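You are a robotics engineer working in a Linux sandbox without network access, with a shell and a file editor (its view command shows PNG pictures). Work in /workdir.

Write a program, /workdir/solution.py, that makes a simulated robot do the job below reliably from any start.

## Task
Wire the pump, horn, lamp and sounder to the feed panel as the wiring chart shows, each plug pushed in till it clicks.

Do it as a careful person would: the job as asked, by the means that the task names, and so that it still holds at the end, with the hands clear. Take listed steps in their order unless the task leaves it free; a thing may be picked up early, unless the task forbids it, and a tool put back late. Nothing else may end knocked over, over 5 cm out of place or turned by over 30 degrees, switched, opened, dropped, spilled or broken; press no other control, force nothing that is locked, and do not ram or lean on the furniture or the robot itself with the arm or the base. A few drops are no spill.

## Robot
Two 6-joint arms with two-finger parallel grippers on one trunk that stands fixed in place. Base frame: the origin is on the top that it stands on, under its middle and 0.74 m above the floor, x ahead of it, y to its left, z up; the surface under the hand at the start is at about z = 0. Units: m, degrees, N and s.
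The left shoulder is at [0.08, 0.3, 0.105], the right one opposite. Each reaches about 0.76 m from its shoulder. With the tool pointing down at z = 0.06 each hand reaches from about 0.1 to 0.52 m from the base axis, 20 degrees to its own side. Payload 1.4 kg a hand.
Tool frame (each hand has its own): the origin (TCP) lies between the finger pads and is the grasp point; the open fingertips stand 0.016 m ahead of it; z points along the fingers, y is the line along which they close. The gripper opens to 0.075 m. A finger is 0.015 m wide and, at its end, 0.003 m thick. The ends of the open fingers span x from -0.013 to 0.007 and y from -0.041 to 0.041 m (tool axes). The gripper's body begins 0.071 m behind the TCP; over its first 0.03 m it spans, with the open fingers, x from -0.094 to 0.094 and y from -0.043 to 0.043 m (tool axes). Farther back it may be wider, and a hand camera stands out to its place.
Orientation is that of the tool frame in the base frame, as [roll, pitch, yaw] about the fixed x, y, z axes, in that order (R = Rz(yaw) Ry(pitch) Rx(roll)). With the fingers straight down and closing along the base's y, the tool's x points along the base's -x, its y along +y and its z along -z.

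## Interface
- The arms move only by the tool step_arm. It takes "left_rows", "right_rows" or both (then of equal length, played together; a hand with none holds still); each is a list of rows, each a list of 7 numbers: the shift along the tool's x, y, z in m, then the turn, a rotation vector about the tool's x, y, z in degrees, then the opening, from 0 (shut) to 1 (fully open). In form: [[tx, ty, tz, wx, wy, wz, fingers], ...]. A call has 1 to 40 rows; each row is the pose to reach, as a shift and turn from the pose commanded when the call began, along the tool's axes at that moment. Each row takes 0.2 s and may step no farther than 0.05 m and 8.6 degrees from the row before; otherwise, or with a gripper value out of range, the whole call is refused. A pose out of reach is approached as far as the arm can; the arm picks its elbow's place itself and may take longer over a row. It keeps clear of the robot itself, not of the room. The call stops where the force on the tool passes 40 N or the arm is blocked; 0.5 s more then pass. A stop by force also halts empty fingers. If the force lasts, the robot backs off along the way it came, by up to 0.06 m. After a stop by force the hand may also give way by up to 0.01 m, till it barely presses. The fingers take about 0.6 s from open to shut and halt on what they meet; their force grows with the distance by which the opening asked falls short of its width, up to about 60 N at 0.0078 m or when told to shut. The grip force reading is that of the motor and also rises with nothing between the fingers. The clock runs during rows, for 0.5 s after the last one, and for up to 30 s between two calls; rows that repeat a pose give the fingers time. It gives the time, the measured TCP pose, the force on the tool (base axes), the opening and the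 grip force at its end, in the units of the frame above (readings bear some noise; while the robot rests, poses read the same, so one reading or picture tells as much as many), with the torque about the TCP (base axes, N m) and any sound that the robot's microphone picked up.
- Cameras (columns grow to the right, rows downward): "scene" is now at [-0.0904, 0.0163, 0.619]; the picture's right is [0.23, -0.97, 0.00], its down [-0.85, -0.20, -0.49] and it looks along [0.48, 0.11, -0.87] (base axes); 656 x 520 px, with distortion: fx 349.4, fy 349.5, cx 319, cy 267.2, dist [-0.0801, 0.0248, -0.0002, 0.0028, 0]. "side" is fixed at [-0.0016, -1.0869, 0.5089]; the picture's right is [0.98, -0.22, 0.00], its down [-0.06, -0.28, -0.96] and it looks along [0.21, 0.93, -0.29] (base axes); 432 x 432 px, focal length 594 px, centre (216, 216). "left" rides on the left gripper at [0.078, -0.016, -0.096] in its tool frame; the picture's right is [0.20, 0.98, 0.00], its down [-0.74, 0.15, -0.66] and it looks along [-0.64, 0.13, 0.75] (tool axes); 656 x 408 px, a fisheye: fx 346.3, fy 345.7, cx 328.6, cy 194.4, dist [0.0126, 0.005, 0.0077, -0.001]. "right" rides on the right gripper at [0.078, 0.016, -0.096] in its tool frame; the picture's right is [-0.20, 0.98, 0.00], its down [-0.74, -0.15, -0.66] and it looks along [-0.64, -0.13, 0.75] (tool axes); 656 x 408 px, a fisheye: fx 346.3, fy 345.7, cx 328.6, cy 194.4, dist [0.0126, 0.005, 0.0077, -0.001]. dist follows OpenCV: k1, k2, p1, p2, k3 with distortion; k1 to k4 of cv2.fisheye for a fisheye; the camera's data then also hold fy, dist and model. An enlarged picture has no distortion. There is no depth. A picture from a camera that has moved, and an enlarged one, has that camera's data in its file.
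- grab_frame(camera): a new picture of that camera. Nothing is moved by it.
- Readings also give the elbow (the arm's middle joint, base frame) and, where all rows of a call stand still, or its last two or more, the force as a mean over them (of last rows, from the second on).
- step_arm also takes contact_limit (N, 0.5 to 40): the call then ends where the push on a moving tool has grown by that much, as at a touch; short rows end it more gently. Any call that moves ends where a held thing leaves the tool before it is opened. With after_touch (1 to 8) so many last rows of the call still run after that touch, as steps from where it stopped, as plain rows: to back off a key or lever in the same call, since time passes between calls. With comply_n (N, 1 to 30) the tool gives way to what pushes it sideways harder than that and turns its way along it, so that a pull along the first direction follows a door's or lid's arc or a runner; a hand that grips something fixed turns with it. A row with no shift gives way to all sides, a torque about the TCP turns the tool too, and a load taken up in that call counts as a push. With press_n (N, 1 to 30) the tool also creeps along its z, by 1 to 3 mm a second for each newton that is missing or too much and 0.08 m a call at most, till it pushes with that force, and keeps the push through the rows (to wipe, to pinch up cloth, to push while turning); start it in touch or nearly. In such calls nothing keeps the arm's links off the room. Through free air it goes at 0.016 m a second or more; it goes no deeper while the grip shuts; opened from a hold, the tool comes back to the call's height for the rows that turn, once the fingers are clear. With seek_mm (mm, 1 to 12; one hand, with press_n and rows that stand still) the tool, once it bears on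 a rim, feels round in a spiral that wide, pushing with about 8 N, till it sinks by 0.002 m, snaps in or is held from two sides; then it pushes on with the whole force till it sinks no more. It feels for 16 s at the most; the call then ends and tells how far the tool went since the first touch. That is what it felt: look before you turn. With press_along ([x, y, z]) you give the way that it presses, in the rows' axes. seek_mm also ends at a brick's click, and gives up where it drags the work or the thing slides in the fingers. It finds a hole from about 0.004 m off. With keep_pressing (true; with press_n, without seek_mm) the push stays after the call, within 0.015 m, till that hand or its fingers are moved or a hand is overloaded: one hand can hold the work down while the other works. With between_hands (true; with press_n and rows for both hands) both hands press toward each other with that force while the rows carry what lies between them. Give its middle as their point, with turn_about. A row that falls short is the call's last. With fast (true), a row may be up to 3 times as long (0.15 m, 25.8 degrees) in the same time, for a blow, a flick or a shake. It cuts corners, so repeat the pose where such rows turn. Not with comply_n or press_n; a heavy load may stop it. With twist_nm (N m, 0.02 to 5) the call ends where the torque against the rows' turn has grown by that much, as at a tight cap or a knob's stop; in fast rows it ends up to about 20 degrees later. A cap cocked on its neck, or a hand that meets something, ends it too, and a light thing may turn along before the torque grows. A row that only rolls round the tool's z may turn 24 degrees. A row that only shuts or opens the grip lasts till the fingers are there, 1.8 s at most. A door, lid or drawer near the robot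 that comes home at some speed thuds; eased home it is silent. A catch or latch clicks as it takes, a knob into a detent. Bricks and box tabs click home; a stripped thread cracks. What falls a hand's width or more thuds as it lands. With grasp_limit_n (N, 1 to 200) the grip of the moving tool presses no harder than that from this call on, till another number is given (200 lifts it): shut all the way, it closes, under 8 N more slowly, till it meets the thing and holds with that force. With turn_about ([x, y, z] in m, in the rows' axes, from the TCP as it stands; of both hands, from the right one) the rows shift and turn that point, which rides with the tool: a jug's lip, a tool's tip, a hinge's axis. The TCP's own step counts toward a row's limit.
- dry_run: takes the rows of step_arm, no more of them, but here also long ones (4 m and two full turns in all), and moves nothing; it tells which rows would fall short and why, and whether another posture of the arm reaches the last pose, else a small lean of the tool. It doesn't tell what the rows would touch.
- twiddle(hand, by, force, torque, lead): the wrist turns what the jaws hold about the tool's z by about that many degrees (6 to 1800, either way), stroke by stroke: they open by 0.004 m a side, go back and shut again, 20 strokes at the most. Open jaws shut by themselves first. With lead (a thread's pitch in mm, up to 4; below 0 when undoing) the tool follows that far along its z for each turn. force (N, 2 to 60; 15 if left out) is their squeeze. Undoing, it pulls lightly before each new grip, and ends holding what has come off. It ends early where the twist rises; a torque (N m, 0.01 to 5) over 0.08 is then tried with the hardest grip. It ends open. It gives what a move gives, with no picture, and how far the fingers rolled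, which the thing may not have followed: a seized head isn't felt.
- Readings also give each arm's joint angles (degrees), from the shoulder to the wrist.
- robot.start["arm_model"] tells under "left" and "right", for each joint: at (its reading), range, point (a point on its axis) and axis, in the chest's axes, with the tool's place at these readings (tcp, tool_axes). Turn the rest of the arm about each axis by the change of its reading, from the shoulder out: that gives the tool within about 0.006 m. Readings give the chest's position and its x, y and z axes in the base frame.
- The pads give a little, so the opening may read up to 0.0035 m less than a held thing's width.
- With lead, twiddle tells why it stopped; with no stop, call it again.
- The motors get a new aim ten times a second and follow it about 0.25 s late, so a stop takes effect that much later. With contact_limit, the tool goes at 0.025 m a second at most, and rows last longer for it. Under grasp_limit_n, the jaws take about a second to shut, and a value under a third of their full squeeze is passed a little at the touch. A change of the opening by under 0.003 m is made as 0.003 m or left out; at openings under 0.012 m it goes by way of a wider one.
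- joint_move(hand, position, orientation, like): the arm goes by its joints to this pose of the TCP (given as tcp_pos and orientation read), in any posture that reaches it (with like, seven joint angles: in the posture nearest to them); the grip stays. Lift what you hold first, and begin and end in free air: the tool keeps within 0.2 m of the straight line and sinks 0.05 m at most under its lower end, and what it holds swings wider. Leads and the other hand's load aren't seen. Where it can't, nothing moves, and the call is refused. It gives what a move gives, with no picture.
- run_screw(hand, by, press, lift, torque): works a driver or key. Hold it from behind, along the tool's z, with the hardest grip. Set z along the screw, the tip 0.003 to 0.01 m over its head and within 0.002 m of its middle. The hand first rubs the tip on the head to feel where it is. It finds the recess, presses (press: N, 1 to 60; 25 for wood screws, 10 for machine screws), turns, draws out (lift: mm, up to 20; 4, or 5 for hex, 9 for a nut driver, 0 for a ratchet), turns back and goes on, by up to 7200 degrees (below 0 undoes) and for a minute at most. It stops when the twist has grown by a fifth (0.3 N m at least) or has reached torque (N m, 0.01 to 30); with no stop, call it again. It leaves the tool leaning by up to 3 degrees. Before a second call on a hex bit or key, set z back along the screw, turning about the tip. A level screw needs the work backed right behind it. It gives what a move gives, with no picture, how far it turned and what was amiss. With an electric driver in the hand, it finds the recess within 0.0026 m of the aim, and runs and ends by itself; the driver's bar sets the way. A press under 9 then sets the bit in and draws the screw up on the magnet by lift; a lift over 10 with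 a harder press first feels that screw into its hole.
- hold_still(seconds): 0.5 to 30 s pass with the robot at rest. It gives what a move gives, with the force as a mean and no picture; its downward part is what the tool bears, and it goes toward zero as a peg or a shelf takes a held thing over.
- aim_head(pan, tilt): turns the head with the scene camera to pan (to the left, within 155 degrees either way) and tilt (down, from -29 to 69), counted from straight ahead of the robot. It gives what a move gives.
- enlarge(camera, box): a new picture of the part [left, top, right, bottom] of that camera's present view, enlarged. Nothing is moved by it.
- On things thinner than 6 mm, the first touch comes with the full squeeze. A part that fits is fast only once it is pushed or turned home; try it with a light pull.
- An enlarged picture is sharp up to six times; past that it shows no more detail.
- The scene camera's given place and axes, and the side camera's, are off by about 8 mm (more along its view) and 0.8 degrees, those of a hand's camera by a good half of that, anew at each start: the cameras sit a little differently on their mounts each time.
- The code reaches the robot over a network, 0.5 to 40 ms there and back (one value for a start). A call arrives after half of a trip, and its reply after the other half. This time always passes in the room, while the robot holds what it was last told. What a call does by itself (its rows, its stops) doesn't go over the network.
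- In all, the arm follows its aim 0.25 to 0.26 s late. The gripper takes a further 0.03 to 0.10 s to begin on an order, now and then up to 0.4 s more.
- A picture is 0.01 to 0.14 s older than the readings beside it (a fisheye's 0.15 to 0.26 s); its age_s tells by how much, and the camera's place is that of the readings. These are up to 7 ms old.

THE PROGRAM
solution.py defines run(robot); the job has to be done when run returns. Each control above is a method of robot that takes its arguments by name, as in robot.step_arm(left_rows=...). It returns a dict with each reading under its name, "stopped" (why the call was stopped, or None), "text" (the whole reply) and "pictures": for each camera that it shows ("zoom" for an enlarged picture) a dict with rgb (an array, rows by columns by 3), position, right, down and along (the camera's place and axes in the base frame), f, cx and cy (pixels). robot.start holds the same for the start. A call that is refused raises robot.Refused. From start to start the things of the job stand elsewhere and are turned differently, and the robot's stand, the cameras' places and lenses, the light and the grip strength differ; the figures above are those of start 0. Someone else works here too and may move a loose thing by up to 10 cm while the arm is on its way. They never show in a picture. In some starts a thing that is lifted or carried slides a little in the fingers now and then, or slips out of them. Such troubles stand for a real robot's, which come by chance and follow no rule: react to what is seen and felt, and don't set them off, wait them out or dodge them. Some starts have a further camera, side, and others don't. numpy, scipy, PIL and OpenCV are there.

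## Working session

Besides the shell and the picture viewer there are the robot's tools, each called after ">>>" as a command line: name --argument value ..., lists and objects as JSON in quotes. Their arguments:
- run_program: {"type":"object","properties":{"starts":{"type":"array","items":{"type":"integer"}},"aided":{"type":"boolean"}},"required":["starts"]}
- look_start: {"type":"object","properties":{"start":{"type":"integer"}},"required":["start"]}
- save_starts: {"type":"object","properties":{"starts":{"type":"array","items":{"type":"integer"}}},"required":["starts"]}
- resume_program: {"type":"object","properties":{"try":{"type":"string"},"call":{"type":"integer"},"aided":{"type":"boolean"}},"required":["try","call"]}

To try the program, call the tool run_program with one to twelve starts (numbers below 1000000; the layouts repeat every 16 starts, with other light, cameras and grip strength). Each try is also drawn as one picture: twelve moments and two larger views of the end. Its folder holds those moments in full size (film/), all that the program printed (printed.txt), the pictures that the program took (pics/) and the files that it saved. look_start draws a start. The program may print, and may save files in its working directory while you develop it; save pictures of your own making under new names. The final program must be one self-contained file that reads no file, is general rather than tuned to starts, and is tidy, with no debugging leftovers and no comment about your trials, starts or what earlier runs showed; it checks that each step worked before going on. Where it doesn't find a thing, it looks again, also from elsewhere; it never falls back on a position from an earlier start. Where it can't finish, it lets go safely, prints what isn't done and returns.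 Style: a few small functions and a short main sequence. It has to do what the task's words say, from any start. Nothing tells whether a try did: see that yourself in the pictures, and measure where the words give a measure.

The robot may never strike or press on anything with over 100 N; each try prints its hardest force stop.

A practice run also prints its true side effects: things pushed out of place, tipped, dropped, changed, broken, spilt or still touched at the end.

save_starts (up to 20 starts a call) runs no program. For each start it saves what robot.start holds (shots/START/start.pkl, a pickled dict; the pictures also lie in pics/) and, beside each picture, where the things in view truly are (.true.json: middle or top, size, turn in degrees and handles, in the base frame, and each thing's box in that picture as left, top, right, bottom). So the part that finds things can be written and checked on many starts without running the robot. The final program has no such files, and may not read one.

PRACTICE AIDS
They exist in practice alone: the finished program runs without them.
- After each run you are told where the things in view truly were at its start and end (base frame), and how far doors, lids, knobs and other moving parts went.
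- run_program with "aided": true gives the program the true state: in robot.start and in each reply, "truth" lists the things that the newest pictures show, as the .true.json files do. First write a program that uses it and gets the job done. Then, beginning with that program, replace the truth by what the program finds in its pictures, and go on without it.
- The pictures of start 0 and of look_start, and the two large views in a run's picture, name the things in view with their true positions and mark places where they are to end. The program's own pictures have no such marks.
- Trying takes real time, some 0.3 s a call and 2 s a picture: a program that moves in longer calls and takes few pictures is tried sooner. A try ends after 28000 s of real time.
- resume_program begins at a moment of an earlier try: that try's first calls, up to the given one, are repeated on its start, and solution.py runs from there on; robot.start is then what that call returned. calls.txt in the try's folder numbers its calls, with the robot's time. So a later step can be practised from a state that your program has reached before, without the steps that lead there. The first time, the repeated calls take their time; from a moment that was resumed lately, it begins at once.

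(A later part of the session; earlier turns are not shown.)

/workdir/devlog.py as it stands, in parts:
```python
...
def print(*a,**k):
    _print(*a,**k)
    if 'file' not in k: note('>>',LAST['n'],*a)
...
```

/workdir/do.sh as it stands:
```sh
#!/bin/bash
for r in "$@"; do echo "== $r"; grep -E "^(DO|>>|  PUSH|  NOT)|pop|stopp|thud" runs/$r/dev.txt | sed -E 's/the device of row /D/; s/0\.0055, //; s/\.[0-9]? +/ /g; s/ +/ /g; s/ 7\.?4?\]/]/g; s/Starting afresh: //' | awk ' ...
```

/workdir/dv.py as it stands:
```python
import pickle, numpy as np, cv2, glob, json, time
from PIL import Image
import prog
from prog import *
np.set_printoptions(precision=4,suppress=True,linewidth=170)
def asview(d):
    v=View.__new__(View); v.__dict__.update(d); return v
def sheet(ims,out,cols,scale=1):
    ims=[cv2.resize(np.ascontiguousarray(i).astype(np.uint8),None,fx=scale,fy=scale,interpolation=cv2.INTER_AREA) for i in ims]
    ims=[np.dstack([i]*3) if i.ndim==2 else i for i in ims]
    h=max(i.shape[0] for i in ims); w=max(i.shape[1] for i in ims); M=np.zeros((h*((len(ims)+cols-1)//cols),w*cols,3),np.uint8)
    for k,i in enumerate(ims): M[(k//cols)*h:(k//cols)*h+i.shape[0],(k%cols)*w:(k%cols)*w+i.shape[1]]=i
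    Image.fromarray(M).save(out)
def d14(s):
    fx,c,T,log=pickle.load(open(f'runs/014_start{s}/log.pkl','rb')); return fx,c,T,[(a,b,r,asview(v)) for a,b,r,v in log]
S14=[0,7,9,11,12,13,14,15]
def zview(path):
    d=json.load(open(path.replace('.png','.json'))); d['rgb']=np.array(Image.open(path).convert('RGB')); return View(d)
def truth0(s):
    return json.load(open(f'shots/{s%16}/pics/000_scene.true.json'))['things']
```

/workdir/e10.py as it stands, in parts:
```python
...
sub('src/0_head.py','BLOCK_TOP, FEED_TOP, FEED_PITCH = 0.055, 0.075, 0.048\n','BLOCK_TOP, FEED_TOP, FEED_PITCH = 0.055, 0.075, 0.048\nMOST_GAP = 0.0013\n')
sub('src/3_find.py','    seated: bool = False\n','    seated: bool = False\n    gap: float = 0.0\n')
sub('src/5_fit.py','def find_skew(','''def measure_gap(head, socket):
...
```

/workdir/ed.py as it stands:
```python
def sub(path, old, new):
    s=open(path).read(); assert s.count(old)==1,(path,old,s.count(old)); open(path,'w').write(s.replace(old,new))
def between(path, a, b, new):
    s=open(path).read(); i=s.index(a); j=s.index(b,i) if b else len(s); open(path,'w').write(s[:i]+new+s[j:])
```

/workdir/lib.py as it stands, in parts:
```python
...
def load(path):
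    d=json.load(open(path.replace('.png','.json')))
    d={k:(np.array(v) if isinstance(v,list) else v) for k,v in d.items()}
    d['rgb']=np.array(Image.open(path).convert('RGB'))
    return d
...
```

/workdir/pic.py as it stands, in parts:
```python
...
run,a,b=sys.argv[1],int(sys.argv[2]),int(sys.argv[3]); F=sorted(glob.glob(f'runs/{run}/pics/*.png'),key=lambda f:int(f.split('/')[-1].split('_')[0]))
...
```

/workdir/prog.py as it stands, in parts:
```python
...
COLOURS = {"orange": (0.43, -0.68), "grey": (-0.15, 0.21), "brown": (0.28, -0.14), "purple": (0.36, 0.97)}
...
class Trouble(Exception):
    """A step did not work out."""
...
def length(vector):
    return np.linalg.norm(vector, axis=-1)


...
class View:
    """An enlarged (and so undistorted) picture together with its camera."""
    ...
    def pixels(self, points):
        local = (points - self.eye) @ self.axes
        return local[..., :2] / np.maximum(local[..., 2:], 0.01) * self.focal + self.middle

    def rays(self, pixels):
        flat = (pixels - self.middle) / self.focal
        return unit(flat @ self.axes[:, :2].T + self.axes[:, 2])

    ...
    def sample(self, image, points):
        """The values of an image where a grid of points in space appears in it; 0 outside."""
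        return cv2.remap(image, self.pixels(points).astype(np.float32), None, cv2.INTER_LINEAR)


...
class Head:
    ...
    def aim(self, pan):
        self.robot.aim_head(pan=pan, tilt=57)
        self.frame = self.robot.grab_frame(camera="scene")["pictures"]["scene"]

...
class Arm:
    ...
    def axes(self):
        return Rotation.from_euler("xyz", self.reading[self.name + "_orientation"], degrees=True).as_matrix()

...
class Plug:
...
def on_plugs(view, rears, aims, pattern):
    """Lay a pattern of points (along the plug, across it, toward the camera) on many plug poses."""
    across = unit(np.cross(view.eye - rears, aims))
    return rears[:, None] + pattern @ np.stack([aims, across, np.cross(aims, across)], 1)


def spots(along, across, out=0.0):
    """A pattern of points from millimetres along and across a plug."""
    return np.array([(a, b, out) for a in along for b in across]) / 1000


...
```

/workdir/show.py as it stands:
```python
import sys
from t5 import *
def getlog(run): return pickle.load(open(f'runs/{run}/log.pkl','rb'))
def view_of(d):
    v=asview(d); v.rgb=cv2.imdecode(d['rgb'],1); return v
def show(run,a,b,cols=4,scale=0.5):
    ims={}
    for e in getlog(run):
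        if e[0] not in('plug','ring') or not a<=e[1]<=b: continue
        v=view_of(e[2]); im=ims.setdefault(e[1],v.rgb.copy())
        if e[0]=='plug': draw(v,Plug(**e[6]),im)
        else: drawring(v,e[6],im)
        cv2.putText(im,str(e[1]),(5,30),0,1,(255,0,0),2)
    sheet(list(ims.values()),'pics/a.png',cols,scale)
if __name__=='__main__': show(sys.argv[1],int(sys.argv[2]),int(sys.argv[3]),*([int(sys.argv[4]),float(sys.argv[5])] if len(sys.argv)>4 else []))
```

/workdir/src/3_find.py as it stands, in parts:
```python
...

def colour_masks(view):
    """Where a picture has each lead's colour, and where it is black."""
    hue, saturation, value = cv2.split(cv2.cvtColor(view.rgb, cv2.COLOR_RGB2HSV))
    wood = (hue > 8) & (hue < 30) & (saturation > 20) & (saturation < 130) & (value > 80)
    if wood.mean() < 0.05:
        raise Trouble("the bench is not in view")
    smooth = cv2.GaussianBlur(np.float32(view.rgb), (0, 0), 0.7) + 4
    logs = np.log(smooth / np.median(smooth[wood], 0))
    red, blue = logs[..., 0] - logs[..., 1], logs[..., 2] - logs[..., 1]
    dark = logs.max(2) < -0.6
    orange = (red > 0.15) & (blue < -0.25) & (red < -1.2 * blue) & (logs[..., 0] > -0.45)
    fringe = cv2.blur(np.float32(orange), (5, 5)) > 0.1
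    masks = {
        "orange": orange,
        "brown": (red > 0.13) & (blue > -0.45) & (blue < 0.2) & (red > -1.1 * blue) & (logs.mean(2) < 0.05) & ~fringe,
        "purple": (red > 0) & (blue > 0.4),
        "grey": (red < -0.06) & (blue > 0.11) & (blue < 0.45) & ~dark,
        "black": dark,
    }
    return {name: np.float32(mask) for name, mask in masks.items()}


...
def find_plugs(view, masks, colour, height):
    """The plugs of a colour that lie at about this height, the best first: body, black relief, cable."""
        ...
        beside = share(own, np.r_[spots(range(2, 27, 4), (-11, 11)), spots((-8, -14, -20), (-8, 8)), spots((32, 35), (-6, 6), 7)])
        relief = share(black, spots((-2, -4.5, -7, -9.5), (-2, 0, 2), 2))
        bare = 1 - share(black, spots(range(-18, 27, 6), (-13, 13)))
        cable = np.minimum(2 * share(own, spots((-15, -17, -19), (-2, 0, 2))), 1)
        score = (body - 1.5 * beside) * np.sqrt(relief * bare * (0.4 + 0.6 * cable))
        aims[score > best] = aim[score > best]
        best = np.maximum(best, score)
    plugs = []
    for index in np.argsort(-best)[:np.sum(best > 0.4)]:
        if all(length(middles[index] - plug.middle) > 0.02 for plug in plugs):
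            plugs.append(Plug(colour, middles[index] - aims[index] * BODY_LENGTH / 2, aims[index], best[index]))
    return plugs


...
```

```bash
cd /workdir; cp -r src src_v4; ./do.sh 028_start41 | head -24; grep GAP runs/028_start44/dev.txt | head -8; for s in 32 33 34 37 38 40 43 44 47 52 62; do echo -n "$s: "; grep GAP runs/028_start$s/dev.txt | head -8 | awk '{for(i=1;i<=NF;i++) if($i ~ /^\[/){printf "%s ", $(i-1); break}}'; echo; done; ls runs/028_start41/pics | head -30
```

```text
== 028_start41

DO 61 plug_in brown left (-10, 35, 0) [351 263] 90 -> D3 8s dry-0 T120 P6
DO 118 plug_in purple right (10, 35, 0) [ 304 -289] -83 -> D4 8s dry-0 T279 P6
DO 177 plug_in orange right (0, 35, 0) [229 103] 90 -> D1 8s dry-0 T464
>> 181 the bench is not in view.
DO 194 plug_in brown left (0, 35, 0) [ 320 -120] -53 -> feed 3 12s dry-0 T517 P6
DO 255 plug_in orange right (0, 35, 0) [215 104] 98 -> D1 11s dry-0 T695
>> 259 the bench is not in view.
DO 288 pull_cable orange left (0, 180, 30, 0) [224 25 2.2] 90 -> [184 -43 2.2] 90 7s dry-2 T820
DO 341 move_plug orange right (0.018, 0, 25, 0) [177 43] 90 -> [200 13] 90 15s dry-2 T933
>> 345 the bench is not in view.
DO 365 plug_in orange right (0, 35, 0) [177 43] 90 -> D1 17s dry-2 T986
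>> 369 the bench is not in view.
DO 398 pull_cable orange right (0, 0, 30, 0) [187 -78 2.2] 114 -> [ 117 -118 2.2] 114 7s dry-4 T1099
>> 402 the bench is not in view.
DO 434 plug_in orange right (0, 35, 0) [ 258 -442] -98 -> feed 1 11s dry-4 T1222 P6
DO 493 pull_cable grey right (0, 0, 30, 0) [151 -90 2.2] 108 -> [231 -90 2.2] 108 10s dry-6 T1380
>> 497 the bench is not in view.
DO 510 move_plug grey left (0.004, 0, 40, -22) [ 138 -350] -90 -> [ 245 -349] -70 11s dry-6 T1429
>> 514 a pose is out of the left arm's reach.
DO 530 plug_in grey right (0, 35, 0) [168 148] 82 -> feed 2 12s dry-6 T1481
>> 534 the bench is not in view.
DO 553 pull_cable grey left (0, 180, 30, 0) [ 159 -170 2.2] 78 -> [ 239 -170 2.2] 78 13s dry-6 T1526
GAP 701 feed 1 orange 1.2 [0.41, 0.042, 0.034]
GAP 702 the device of row 1 orange 1.1 [0.41, 0.16, 0.034]
GAP 703 feed 2 grey 0.8 [0.41, -0.006, 0.034]
GAP 704 the device of row 2 grey 0.7 [0.41, -0.22, 0.034]
GAP 705 feed 3 brown 1.0 [0.41, -0.054, 0.034]
GAP 706 the device of row 3 brown 1.1 [0.41, 0.28, 0.034]
GAP 707 feed 4 purple 0.8 [0.41, -0.102, 0.034]
GAP 708 the device of row 4 purple 0.6 [0.41, -0.34, 0.034]
32: -0.8 -0.6 -0.4 -0.2 -0.4 -0.8 -0.0 -0.5 
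33: -1.2 -1.3 -0.9 -0.9 -1.1 -1.4 -0.9 -0.1 
34: -0.7 -0.9 -2.3 -1.4 -1.2 -1.1 0.8 -1.5 
37: 0.6 -0.6 -0.5 -0.8 -0.2 -0.3 -0.8 -0.8 
38: -1.0 -1.0 0.0 -0.6 -0.7 -1.5 -0.8 -0.6 
40: 0.6 -0.5 -0.3 -0.5 -0.5 -0.3 -0.6 -0.9 
43: 0.6 0.1 0.2 0.3 0.5 0.1 -0.0 0.0 
44: 1.2 1.1 0.8 0.7 1.0 1.1 0.8 0.6 
47: -1.2 -1.2 -0.7 -1.3 -1.6 -1.7 -2.5 -1.3 
52: -0.7 -0.1 0.3 0.0 -0.6 -0.7 -0.5 -0.5 
62: -0.3 -0.3 0.1 -0.2 -0.2 -0.5 -0.1 -0.2 
000_left.json
000_left.png
000_right.json
000_right.png
000_scene.json
000_scene.png
000_side.json
000_side.png
002_scene.json
002_scene.png
006_zoom.json
006_zoom.png
013_zoom.json
013_zoom.png
017_zoom.json
017_zoom.png
018_zoom.json
018_zoom.png
019_zoom.json
019_zoom.png
020_zoom.json
020_zoom.png
025_zoom.json
025_zoom.png
034_zoom.json
034_zoom.png
065_zoom.json
065_zoom.png
066_zoom.json
066_zoom.png
```

```bash
cd /workdir && ./do.sh 028_start33 028_start34 028_start38 028_start40 028_start43 | cut -c1-130
```

```text
== 028_start33

DO 58 plug_in orange left (0, 35, -8) [333 394] 82 -> D1 8s dry-0 T120 P5
DO 120 move_plug brown left (0.011, 0, 10, -12) [339 317] 90 -> [240 407] 90 10s dry-0 T271
DO 161 plug_in brown left (-10, 35, 0) [237 390] 98 -> D3 7s dry-0 T389 P5
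DO 222 move_plug purple left (0.004, 0, 25, 0) [316 -75] -75 -> [314 -94] -15 10s dry-0 T577
DO 266 plug_in purple right (0, 35, 0) [324 -93] -30 -> D4 7s dry-0 T718
 # 321 [] stopped in row 3 (right hand): the force on the tool passed its limit at 40 N (the readings are from after the stop); th
DO 346 plug_in brown left (0, 35, 0) [319 -34] -67 -> feed 3 3s dry-0 T974 P6
DO 420 plug_in grey left (0, 35, 0) [ 169 -204] -83 -> D2 3s dry-0 T1197 P6
DO 498 plug_in orange left (0, 35, 0) [ 254 -147] -98 -> feed 1 6s dry-0 T1420 P5
DO 572 pull_cable purple right (0, 0, 30, 0) [261 -80 2.2] 96 -> [ 261 -220 2.2] 96 8s dry-2 T1694
>> 602 the right arm fell short of its aim.
 # 603 ['heard: pop'] None
 NOT SHOWN D2 grey
DO 613 plug_in grey right (0, 35, 0) [ 322 -119] -8 -> D2 7s dry-2 T1854 P5
DO 669 plug_in grey right (0, 35, 0) [177 240] 112 -> feed 2 6s dry-2 T1986 P6
DO 730 pull_cable purple left (0, 180, 30, 0) [242 24 2.2] 72 -> [172 -96 2.2] 72 2s dry-2 T2144
DO 781 pull_cable purple left (0, 180, 30, 0) [207 -22 2.2] 60 -> [167 -91 2.2] 60 2s dry-2 T2254
DO 832 plug_in purple right (0, 35, 0) [202 -53] 38 -> feed 4 1s dry-2 T2358 P5
DO 894 press_in orange left (0, 35, 0) [350 262 35 ] P5!
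>> 933 All plugs are seated.
== 028_start34

DO 62 move_plug orange right (0.004, 0, 40, -12) [403 115] 60 -> [271 172] 40 11s dry-0 T117
DO 107 plug_in brown left (-20, 35, 0) [360 211] 82 -> D3 9s dry-0 T243 P4
DO 191 move_plug purple left (0.004, 0, 25, 0) [ 241 -121] -105 -> [ 294 -108] -5 11s dry-0 T501
 # 209 ['heard: thud'] stopped in row 1 (left hand): the force on the tool passed its limit at 40 N (the readings are from after t
>> 209 the left arm was stopped: stopped in row 1 (left hand): the force on the tool passed its limit at 40 N (the readings are fr
DO 269 move_plug purple left (0.011, 0, 40, 0) [ 140 -133] -150 -> [ 314 -188] -10 27s dry-0 T668
DO 311 plug_in purple right (0, 35, 0) [ 310 -209] -53 -> D4 7s dry-0 T815 P4
DO 384 move_plug orange left (0.018, 0, 10, 0) [273 199] 82 -> [311 224] 42 20s dry-0 T998
DO 425 plug_in orange left (0, 35, 0) [320 227] 60 -> D1 6s dry-0 T1133 P5
DO 503 move_plug grey left (0.004, 0, 40, 0) [ 190 -265] -90 -> [ 269 -292] -50 11s dry-0 T1387
>> 507 the grey lead is not where it was seen.
DO 541 plug_in orange left (0, 35, 0) [ 258 -196] -98 -> feed 1 12s dry-0 T1504 P6
DO 609 pull_cable grey right (0, 0, 30, 0) [191 -75 2.2] 90 -> [271 -75 2.2] 90 20s dry-0 T1695
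DO 680 move_plug grey left (0.004, 0, 40, 0) [ 209 -258] -120 -> [ 274 -220] -20 25s dry-0 T1832
DO 724 plug_in grey right (0, 35, 0) [ 298 -221] -45 -> D2 7s dry-0 T1950 P5
DO 795 plug_in purple right (0, 35, 0) [288 134] 75 -> feed 4 4s dry-0 T2157 P6
DO 867 plug_in grey right (0, 35, 0) [180 206] 98 -> feed 2 4s dry-0 T2403 P6
DO 943 pull_cable brown left (0, 180, 30, 0) [351 181 2.2] 78 -> [311 250 2.2] 78 2s dry-0 T2613
DO 1014 pull_cable brown left (0, 180, 30, 0) [354 139 2.2] 90 -> [233 209 2.2] 90 2s dry-0 T2823
DO 1084 pull_cable brown left (0, 180, 30, 0) [227 53 2.2] 144 -> [187 122 2.2] 144 3s dry-0 T2996
DO 1135 plug_in brown left (0, 35, 0) [263 136] 38 -> feed 3 1s dry-0 T3095 P5
DO 1197 press_in purple right (0, 35, 0) [403 -46 35 ] P5!
DO 1238 press_in orange left (0, 35, 0) [402 93 35 ] P5!
>> 1277 All plugs are seated.
== 028_start38

DO 62 move_plug brown left (0.011, 0, 10, 0) [307 218] 90 -> [289 244] 50 10s dry-0 T122
DO 106 plug_in brown left (-10, 35, -8) [287 252] 75 -> D3 6s dry-0 T254 P5
DO 183 plug_in orange left (-20, 35, -8) [328 136] 75 -> D1 8s dry-0 T521 P4
DO 236 plug_in grey left (0, 35, 0) [ 176 -154] -98 -> D2 8s dry-0 T688 P6
DO 294 plug_in brown left (0, 35, 0) [305 -86] -67 -> feed 3 8s dry-0 T847 P5
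DO 365 move_plug purple left (0.004, 0, 40, -12) [ 138 -237] -90 -> [ 269 -324] -50 15s dry-0 T1004
>> 385 a pose is out of the left arm's reach.
DO 426 pull_cable purple left (0, 180, 30, 0) [ 151 -163 2.2] 90 -> [ 231 -163 2.2] 90 18s dry-0 T1120
DO 482 move_plug purple left (0.004, 0, 40, 0) [ 239 -231] -90 -> [ 273 -253] -30 16s dry-0 T1236
DO 523 plug_in purple right (0, 35, 0) [ 279 -248] -38 -> D4 7s dry-0 T1357 P4
DO 577 plug_in orange left (0, 35, 0) [ 254 -200] -75 -> feed 1 7s dry-0 T1485
 # 624 [] stopped in row 3 (left hand): the arm was blocked; the commanded pose is now the measured one P5!
 # 652 [] stopped in row 3 (left hand): the force on the tool passed its limit at 41 N (the readings are from after the stop); the
DO 690 plug_in purple right (0, 35, 0) [133 86] 98 -> feed 4 7s dry-0 T1798 P5
DO 748 pull_cable grey left (0, 180, 30, 0) [195 56 2.2] 78 -> [195 -83 2.2] 78 8s dry-0 T1949
DO 800 pull_cable grey left (0, 180, 30, 0) [177 -4 2.2] 78 -> [177 -84 2.2] 78 7s dry-0 T2067
DO 850 plug_in grey right (0, 35, 0) [199 16] 60 -> feed 2 6s dry-0 T2181 P5
DO 915 press_in orange left (0, 35, 0) [352 82 35 ] P5!
>> 956 All plugs are seated.
== 028_start40

DO 77 plug_in orange left (-20, 28, -8) [295 228] 82 -> D1 25s dry-14 T148 P5
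DO 132 plug_in brown left (-10, 28, -8) [247 313] 75 -> D3 6s dry-14 T303 P5
DO 194 plug_in purple right (20, 28, 0) [254 -68] -60 -> D4 7s dry-23 T484 P5
DO 255 plug_in orange left (0, 35, 0) [ 197 -206] -98 -> feed 1 12s dry-27 T690 P5
DO 316 plug_in grey right (0, 35, 0) [108 155] 90 -> feed 2 11s dry-27 T844 P6
DO 393 plug_in purple right (0, 35, 0) [174 116] 75 -> feed 4 12s dry-27 T1096 P6
DO 469 pull_cable brown left (0, 180, 30, 0) [171 62 2.2] 108 -> [211 131 2.2] 108 13s dry-27 T1347
DO 535 pull_cable brown right (0, 0, 30, 0) [201 74 2.2] 108 -> [161 144 2.2] 108 9s dry-27 T1547
>> 563 the right arm fell short of its aim.
DO 588 pull_cable brown right (0, 0, 30, 0) [169 111 2.2] 126 -> [169 191 2.2] 126 12s dry-27 T1763
DO 651 pull_cable brown left (0, 180, 10, 0) [172 140 2.2] 126 -> [212 209 2.2] 126 11s dry-27 T1976
DO 726 plug_in brown left (10, 35, -8) [297 85] -30 -> feed 3 11s dry-27 T2178
>> 730 the brown plug cannot be made out.
DO 758 plug_in brown left (20, 35, -8) [298 83] -30 -> feed 3 11s dry-27 T2300
 # 770 ['heard: pop'] None
 # 772 [] stopped in row 2 (left hand): the force on the tool passed its limit at 41 N (the readings are from after the stop); the
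>> 772 the left arm was stopped: stopped in row 2 (left hand): the force on the tool passed its limit at 41 N (the readings are fr
 # 774 [] stopped in row 2 (left hand): the force on the tool passed its limit at 40 N (the readings are from after the stop); the
 NOT SHOWN feed 1 orange
DO 800 plug_in orange left (0, 35, 0) [256 52] -22 -> feed 1 11s dry-27 T2448 P5
DO 878 pull_cable grey left (0, 180, 30, 0) [ 141 -114 2.2] 96 -> [ 221 -114 2.2] 96 9s dry-30 T2671
DO 941 pull_cable brown left (0, 180, 30, 0) [217 117 2.2] 150 -> [148 157 2.2] 150 4s dry-30 T2848
DO 994 move_plug brown left (0.011, 0, 25, 0) [229 117] -22 -> [233 147] -22 8s dry-30 T2966
DO 1042 move_plug grey right (0.018, 0, 10, 0) [ 156 -352] -98 -> [ 223 -232] -78 11s dry-30 T3068
DO 1083 plug_in grey left (0, 35, 0) [ 218 -236] -53 -> D2 6s dry-30 T3167 P6
DO 1139 plug_in brown left (0, 35, 0) [230 145] -15 -> feed 3 2s dry-30 T3285 P6
DO 1202 press_in purple right (0, 28, 0) [ 298 -282 35 ] P5!
>> 1241 All plugs are seated.
== 028_start43

DO 57 plug_in orange left (-10, 35, 0) [385 245] 90 -> D1 7s dry-0 T123 P5
DO 112 plug_in brown left (-20, 35, 0) [352 239] 90 -> D3 10s dry-0 T291 P4
DO 166 plug_in orange right (0, 35, 0) [ 388 -168] -53 -> feed 1 11s dry-0 T471 P6
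DO 226 move_plug purple right (0.011, 0, 10, 0) [ 168 -354] -90 -> [ 200 -384] -90 10s dry-1 T637
>> 230 the purple lead is not where it was seen.
DO 238 plug_in grey right (20, 35, 0) [ 236 -275] -75 -> D2 8s dry-1 T688 P4
DO 297 move_plug purple right (0.018, 0, 10, 0) [ 167 -350] -83 -> [ 202 -380] -83 9s dry-1 T837
>> 301 the purple lead is not where it was seen.
DO 333 move_plug purple right (0.018, 0, 10, -12) [ 158 -335] -83 -> [ 202 -365] -83 8s dry-3 T961
DO 364 plug_in purple right (0, 35, 0) [ 196 -400] -83 -> D4 6s dry-3 T1043 P5
DO 427 plug_in brown left (0, 35, 0) [ 329 -114] -83 -> feed 3 7s dry-3 T1219 P6
DO 485 plug_in grey right (0, 35, 0) [210 143] 82 -> feed 2 7s dry-3 T1378 P5
DO 540 pull_cable purple right (0, 0, 30, 0) [ 226 -153 2.2] 90 -> [ 226 -233 2.2] 90 3s dry-3 T1520
DO 580 pull_cable purple right (0, 0, 10, 0) [ 225 -154 2.2] 60 -> [ 225 -234 2.2] 60 4s dry-7 T1607
DO 620 plug_in purple right (20, 35, 0) [ 256 -178] 38 -> feed 4 5s dry-9 T1707 P5
DO 687 press_in purple right (0, 35, 0) [ 417 -109 35.]
>> 691 the purple lead is not where it was seen.
>> 706 All plugs are seated.
```

```bash
cd /workdir && cat pic.py; python3 - <<'EOF'
import cv2,numpy as np
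from t5 import sheet
P=[('028_start41',n) for n in (181,259,345,497,438,65)]+[('028_start34',507),('028_start43',230),('028_start43',301),('028_start43',691),('028_start40',730),('027_start36',82)]
import glob
ims=[]
for r,n in P:
    f=glob.glob(f'runs/{r}/pics/{n:03d}_*.png') or glob.glob(f'runs/{r}/pics/{n+1:03d}_*.png')
    im=cv2.imread(f[0])[...,::-1].copy(); hsv=cv2.cvtColor(im,cv2.COLOR_RGB2HSV); print(r,n,f[0][-14:],np.median(hsv.reshape(-1,3),0),np.median(im.reshape(-1,3),0))
    cv2.putText(im,f'{r[4:]} {n}',(5,30),0,1,(255,0,0),2); ims.append(im)
sheet(ims,'pics/a.png',4,0.55)
EOF
```

```text
# pictures taken between two calls: RUN a b cols scale
from dv import *
import sys,re
run,a,b=sys.argv[1],int(sys.argv[2]),int(sys.argv[3]); F=sorted(glob.glob(f'runs/{run}/pics/*.png'),key=lambda f:int(f.split('/')[-1].split('_')[0]))
F=[f for f in F if int(f.split('/')[-1].split('_')[0])>0]; k=0; ims=[]
for l in open(f'runs/{run}/calls.txt'):
    m=re.match(r'\s*(\d+)\D',l)
    if m and ('enlarge' in l or 'grab_frame' in l):
        if a<=int(m[1])<=b: im=np.array(Image.open(F[k]).convert('RGB')); cv2.putText(im,m[1],(5,30),0,1,(255,0,0),2); ims.append(im)
        k+=1
print(k,len(F)); sheet(ims,'pics/a.png',int(sys.argv[4]),float(sys.argv[5]))
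028_start41 181 s/182_zoom.png [40. 37. 79.] [77. 75. 69.]
028_start41 259 s/260_zoom.png [16. 64. 78.] [78. 67. 54.]Traceback (most recent call last):
  File "<stdin>", line 8, in <module>
IndexError: list index out of range
```

View /workdir/pics/a.png

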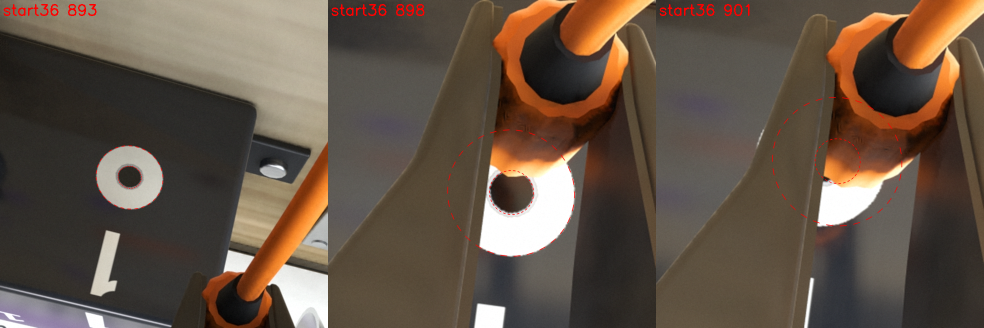

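```bash
cd /workdir && cat > pk.py <<'EOF'
# pictures by call number: cols scale RUN@n,n
import glob,re,sys,cv2,json,numpy as np
from PIL import Image
from t5 import sheet
def files(run):
    F=sorted(glob.glob(f'runs/{run}/pics/*.png'),key=lambda f:int(f.split('/')[-1].split('_')[0])); F=[f for f in F if int(f.split('/')[-1].split('_')[0])>0]; out={}
    for l in open(f'runs/{run}/calls.txt'):
        m=re.match(r'\s*(\d+)\D',l)
        if m and ('enlarge' in l or 'grab_frame' in l) and len(out)<len(F): out[int(m[1])]=(F[len(out)],'scene' if 'scene' in l else 'left' if 'left' in l else 'right')
    return out
if __name__=='__main__':
    ims=[]
    for a in sys.argv[3:]:
        run,_,ns=a.partition('@'); F=files(run)
        for n in ns.split(','):
            k=max(k for k in F if k<=int(n)); im=np.array(Image.open(F[k][0]).convert('RGB')); hsv=cv2.cvtColor(im,cv2.COLOR_RGB2HSV)
            print(run,k,F[k][1],np.median(hsv.reshape(-1,3),0),np.median(im.reshape(-1,3),0)); cv2.putText(im,f'{run[4:]} {k}',(5,30),0,1,(255,0,0),2); ims.append(im)
    sheet(ims,'pics/a.png',int(sys.argv[1]),float(sys.argv[2]))
EOF
python3 pk.py 4 0.55 028_start41@181,259,345,497,438,65 028_start34@507 028_start43@230,301,691 028_start40@730 027_start36@82
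```

```text
028_start41 181 right [ 60.  18. 173.] [164. 172. 161.]
028_start41 259 right [ 66.  17. 180.] [170. 178. 169.]
028_start41 345 right [ 69.  17. 190.] [179. 188. 178.]
028_start41 497 right [ 70.  17. 187.] [177. 186. 176.]
028_start41 438 right [ 30.  44. 148.] [146. 145. 121.]
028_start41 65 right [ 20.  56. 162.] [162. 149. 125.]
028_start34 507 right [ 18.  81. 129.] [129. 113.  88.]
028_start43 230 right [ 17.  89. 152.] [151. 129. 100.]
028_start43 301 right [ 17.  89. 151.] [150. 128.  99.]
028_start43 691 right [ 17.  59. 110.] [106.  92.  83.]
028_start40 730 right [ 19.  59. 133.] [133. 117.  88.]
027_start36 82 right [ 21.  51. 204.] [203. 191. 165.]
```

View /workdir/pics/a.png

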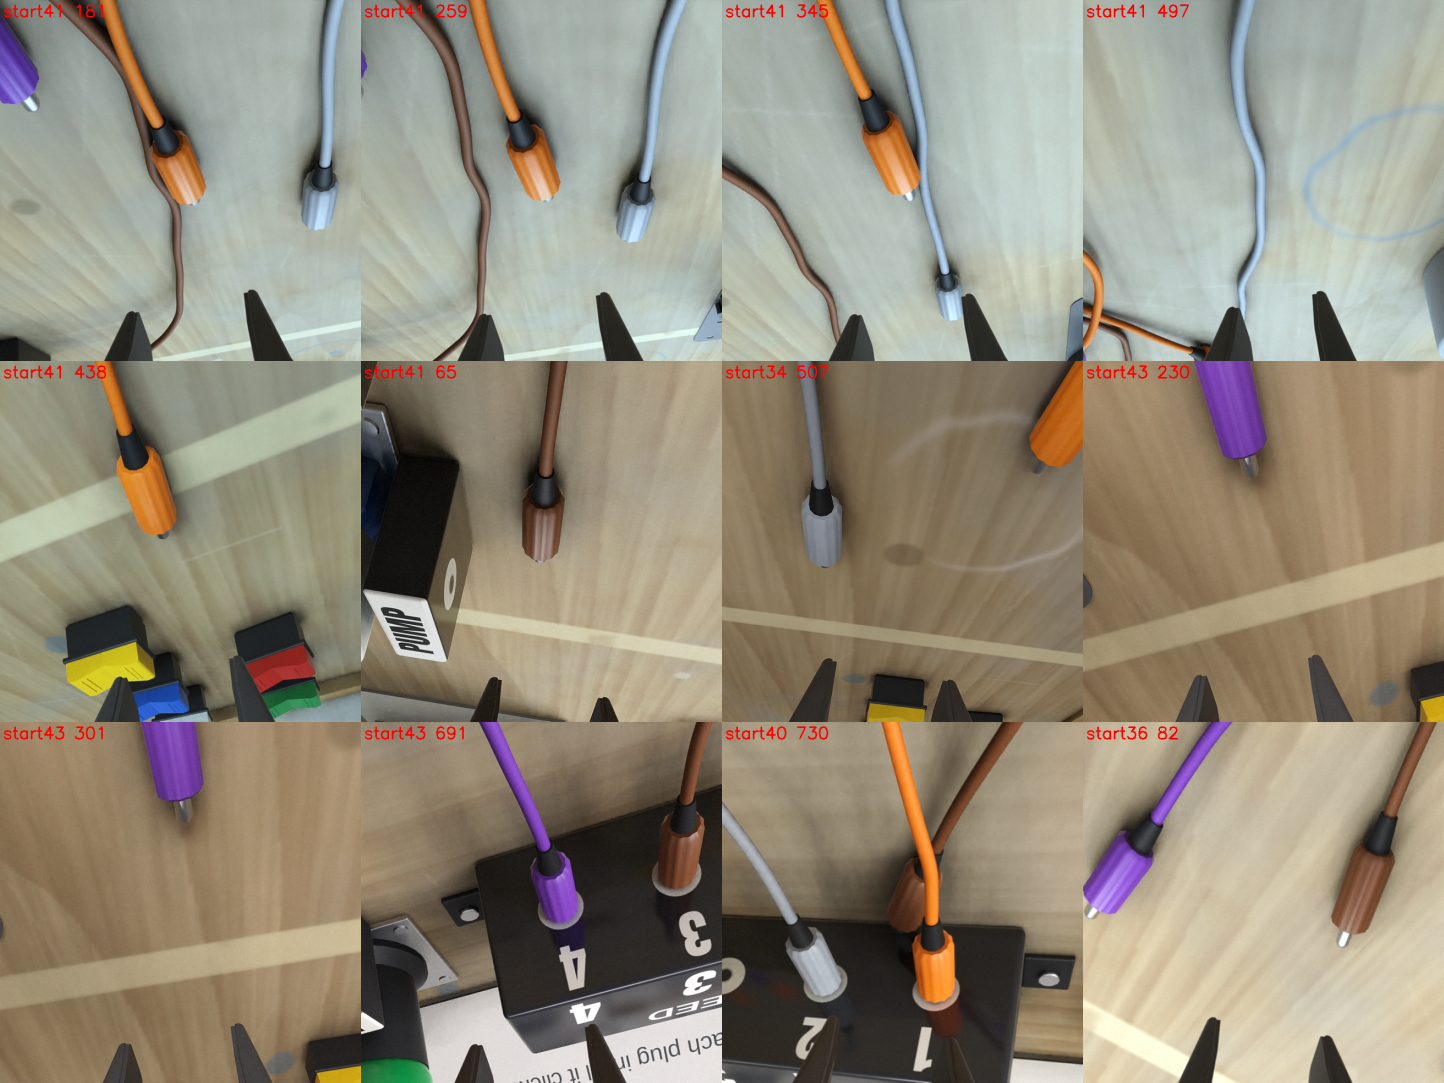

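```bash
cd /workdir && cat > t28.py <<'EOF'
# dataset of first-sight hand views with the fitted plug
from show import *
import glob
D=[]
for run in sorted(glob.glob('runs/02[5-8]*')):
    run=run[5:]
    try: L=getlog(run)
    except Exception as e: continue
    for e in L:
        if e[0]=='plug' and abs(length(e[4][0])-0.012)<1e-6 and e[6]['score']>0.4: D.append((run,e[1],e[2],e[6]))
pickle.dump(D,open('first.pkl','wb')); print(len(D))
EOF
python3 t28.py; cat > t29.py <<'EOF'
from show import *
D=pickle.load(open('first.pkl','rb'))
def ref_old(view,smooth):
    hue,sat,val=cv2.split(cv2.cvtColor(view.rgb,cv2.COLOR_RGB2HSV)); w=(hue>8)&(hue<30)&(sat>20)&(sat<130)&(val>80); return np.median(smooth[w],0)
def ref_new(view,smooth):
    px=np.argwhere(np.ones(view.rgb.shape[:2])[::6,::6])[:,::-1]*6; c=smooth[px[:,1],px[:,0]]
    w=(view.rays(px)[:,2]<view.axes[2,2])&(c.max(1)>70)&(c.min(1)>0.45*c.max(1)); return np.median(c[w],0)
R={}
for run,n,vd,p in D:
    v=view_of(vd); p=Plug(**p); s=cv2.GaussianBlur(np.float32(v.rgb),(0,0),.7)+4
    body=np.median(v.sample(s,on_plugs(v,p.rear[None],p.aim[None],spots(range(4,27,2),(-5,-3,0,3,5),4)))[0],0)
    a,b=ref_old(v,s),ref_new(v,s); row=[]
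    for r in (a,b): l=np.log(body/r); row+=[l[0]-l[1],l[2]-l[1],l.mean()]
    R.setdefault(p.colour,[]).append(row)
    d=np.log(a/b)
    if abs(d-d[1]).max()>.06 or abs(d[1])>.2: print(run,n,p.colour,a.round(),b.round())
np.set_printoptions(precision=2,suppress=True)
for c,r in R.items(): print(c,len(r)); print(np.percentile(r,[0,3,50,97,100],axis=0))
EOF
python3 t29.py
```

```text
418
028_start41 122 purple [145. 142. 117.] [148. 151. 133.]
028_start41 1549 purple [131. 128. 109.] [156. 162. 147.]
028_start41 1612 purple [163. 161. 136.] [158. 164. 149.]
028_start41 1669 purple [157. 155. 131.] [169. 174. 158.]
brown 106
[[ 0.11 -0.28 -1.06  0.11 -0.28 -1.07]
 [ 0.17 -0.26 -0.75  0.17 -0.26 -0.75]
 [ 0.34 -0.17 -0.6   0.34 -0.18 -0.59]
 [ 0.39  0.01 -0.32  0.39 -0.   -0.32]
 [ 0.43  0.09 -0.19  0.44  0.09 -0.19]]
orange 104
[[ 0.12 -1.17 -0.58  0.12 -1.17 -0.58]
 [ 0.26 -1.11 -0.49  0.26 -1.11 -0.48]
 [ 0.45 -0.83 -0.29  0.46 -0.84 -0.29]
 [ 0.54 -0.34 -0.06  0.54 -0.35 -0.05]
 [ 0.56 -0.15  0.    0.57 -0.15  0.  ]]
grey 103
[[-0.17  0.17 -0.1  -0.17  0.16 -0.11]
 [-0.17  0.18 -0.07 -0.16  0.17 -0.07]
 [-0.14  0.26  0.15 -0.14  0.25  0.15]
 [-0.1   0.32  0.3  -0.1   0.32  0.3 ]
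 [-0.09  0.33  0.38 -0.09  0.33  0.37]]
purple 105
[[ 0.21  0.69 -0.49  0.21  0.68 -0.48]
 [ 0.26  0.75 -0.32  0.26  0.75 -0.32]
 [ 0.46  1.14 -0.2   0.46  1.14 -0.19]
 [ 0.51  1.22  0.02  0.51  1.22 -0.05]
 [ 0.51  1.26  0.11  0.51  1.26  0.07]]
```

```bash
cd /workdir && cat > e16.py <<'EOF'
from ed import *
between('src/3_find.py','def colour_masks','    logs = np.log','''def colour_masks(view):
    """Where a picture has each lead's colour, and where it is black. Its nearer half shows the wood to compare with."""
    smooth = cv2.GaussianBlur(np.float32(view.rgb), (0, 0), 0.7) + 4
    slant = view.rays(np.indices(smooth.shape[1::-1]).T)[..., 2]
    wood = (slant < np.median(slant)) & (smooth.max(2) > 70) & (smooth.min(2) > 0.45 * smooth.max(2))
    if wood.mean() < 0.02:
        raise Trouble("the bench is not in view")
''')
sub('src/3_find.py','[:np.sum(best > 0.4)]','[:np.sum(best > 0.28)]')
EOF
python3 e16.py; ./mk.sh devlog.py; cat > t30.py <<'EOF'
from show import *
import pk,json
from PIL import Image
ims=[]
for a in sys.argv[3:]:
    run,_,ns=a.partition('@'); F=pk.files(run)
    for n in ns.split(','):
        f=F[max(k for k in F if k<=int(n))][0]; d=json.load(open(f[:-4]+'.json')); d['rgb']=np.array(Image.open(f).convert('RGB')); v=View(d); M=colour_masks(v); im=v.rgb.copy(); out=[]
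        for c,t in zip(COLOURS,((255,255,0),(0,255,255),(255,0,0),(255,0,255))):
            im[M[c]>0]=t
            for p in find_plugs(v,M,c,-0.002): out.append('%s %.2f'%(c,p.score)); cv2.arrowedLine(im,*[tuple(int(x) for x in v.pixels(q)) for q in (p.rear,p.point)],(0,0,0),3)
        print(run,n,out); ims.append(im)
sheet(ims,'pics/a.png',int(sys.argv[1]),float(sys.argv[2]))
EOF
grep -E "^>>" runs/028_start41/dev.txt | awk '{print $2}' | paste -sd, ; python3 t30.py 4 0.5 028_start41@181,259,345,402,497,534,438,65 028_start34@507 028_start43@691 028_start40@730 027_start36@82
```

```text
181,259,345,369,402,497,514,534,608,628,655,682,794,817,853,883,912,944,978,1075,1107,1136,1168,1199,1231,1324,1360,1396,1425,1455,1741,1772,1807,1839,1868,1918,2071,2103,2132,2161,2190,2219,2248,2277,2282
028_start41 181 ['orange 0.71', 'orange 0.29', 'grey 0.81', 'grey 0.29']
028_start41 259 ['orange 0.58', 'grey 0.87', 'grey 0.40']
028_start41 345 ['orange 0.89', 'orange 0.35', 'grey 0.75', 'grey 0.36']
028_start41 402 ['purple 0.61']
028_start41 497 []
028_start41 534 ['orange 0.38', 'grey 0.98', 'grey 0.30']
028_start41 438 ['orange 1.00', 'grey 0.42']
028_start41 65 ['grey 0.31', 'grey 0.29', 'brown 0.64', 'brown 0.29']
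028_start34 507 ['orange 0.29', 'grey 0.90', 'grey 0.38']
028_start43 691 ['grey 0.39', 'grey 0.38', 'grey 0.37', 'grey 0.32', 'grey 0.30', 'grey 0.29', 'brown 0.49', 'brown 0.35', 'purple 0.33', 'purple 0.31']
028_start40 730 ['orange 0.34', 'orange 0.29', 'grey 0.42', 'grey 0.32', 'grey 0.32', 'grey 0.32', 'grey 0.29', 'grey 0.29', 'grey 0.28', 'brown 0.46', 'brown 0.39', 'brown 0.32', 'brown 0.30']
027_start36 82 ['brown 1.00', 'brown 0.28', 'purple 1.00', 'purple 0.35']
```

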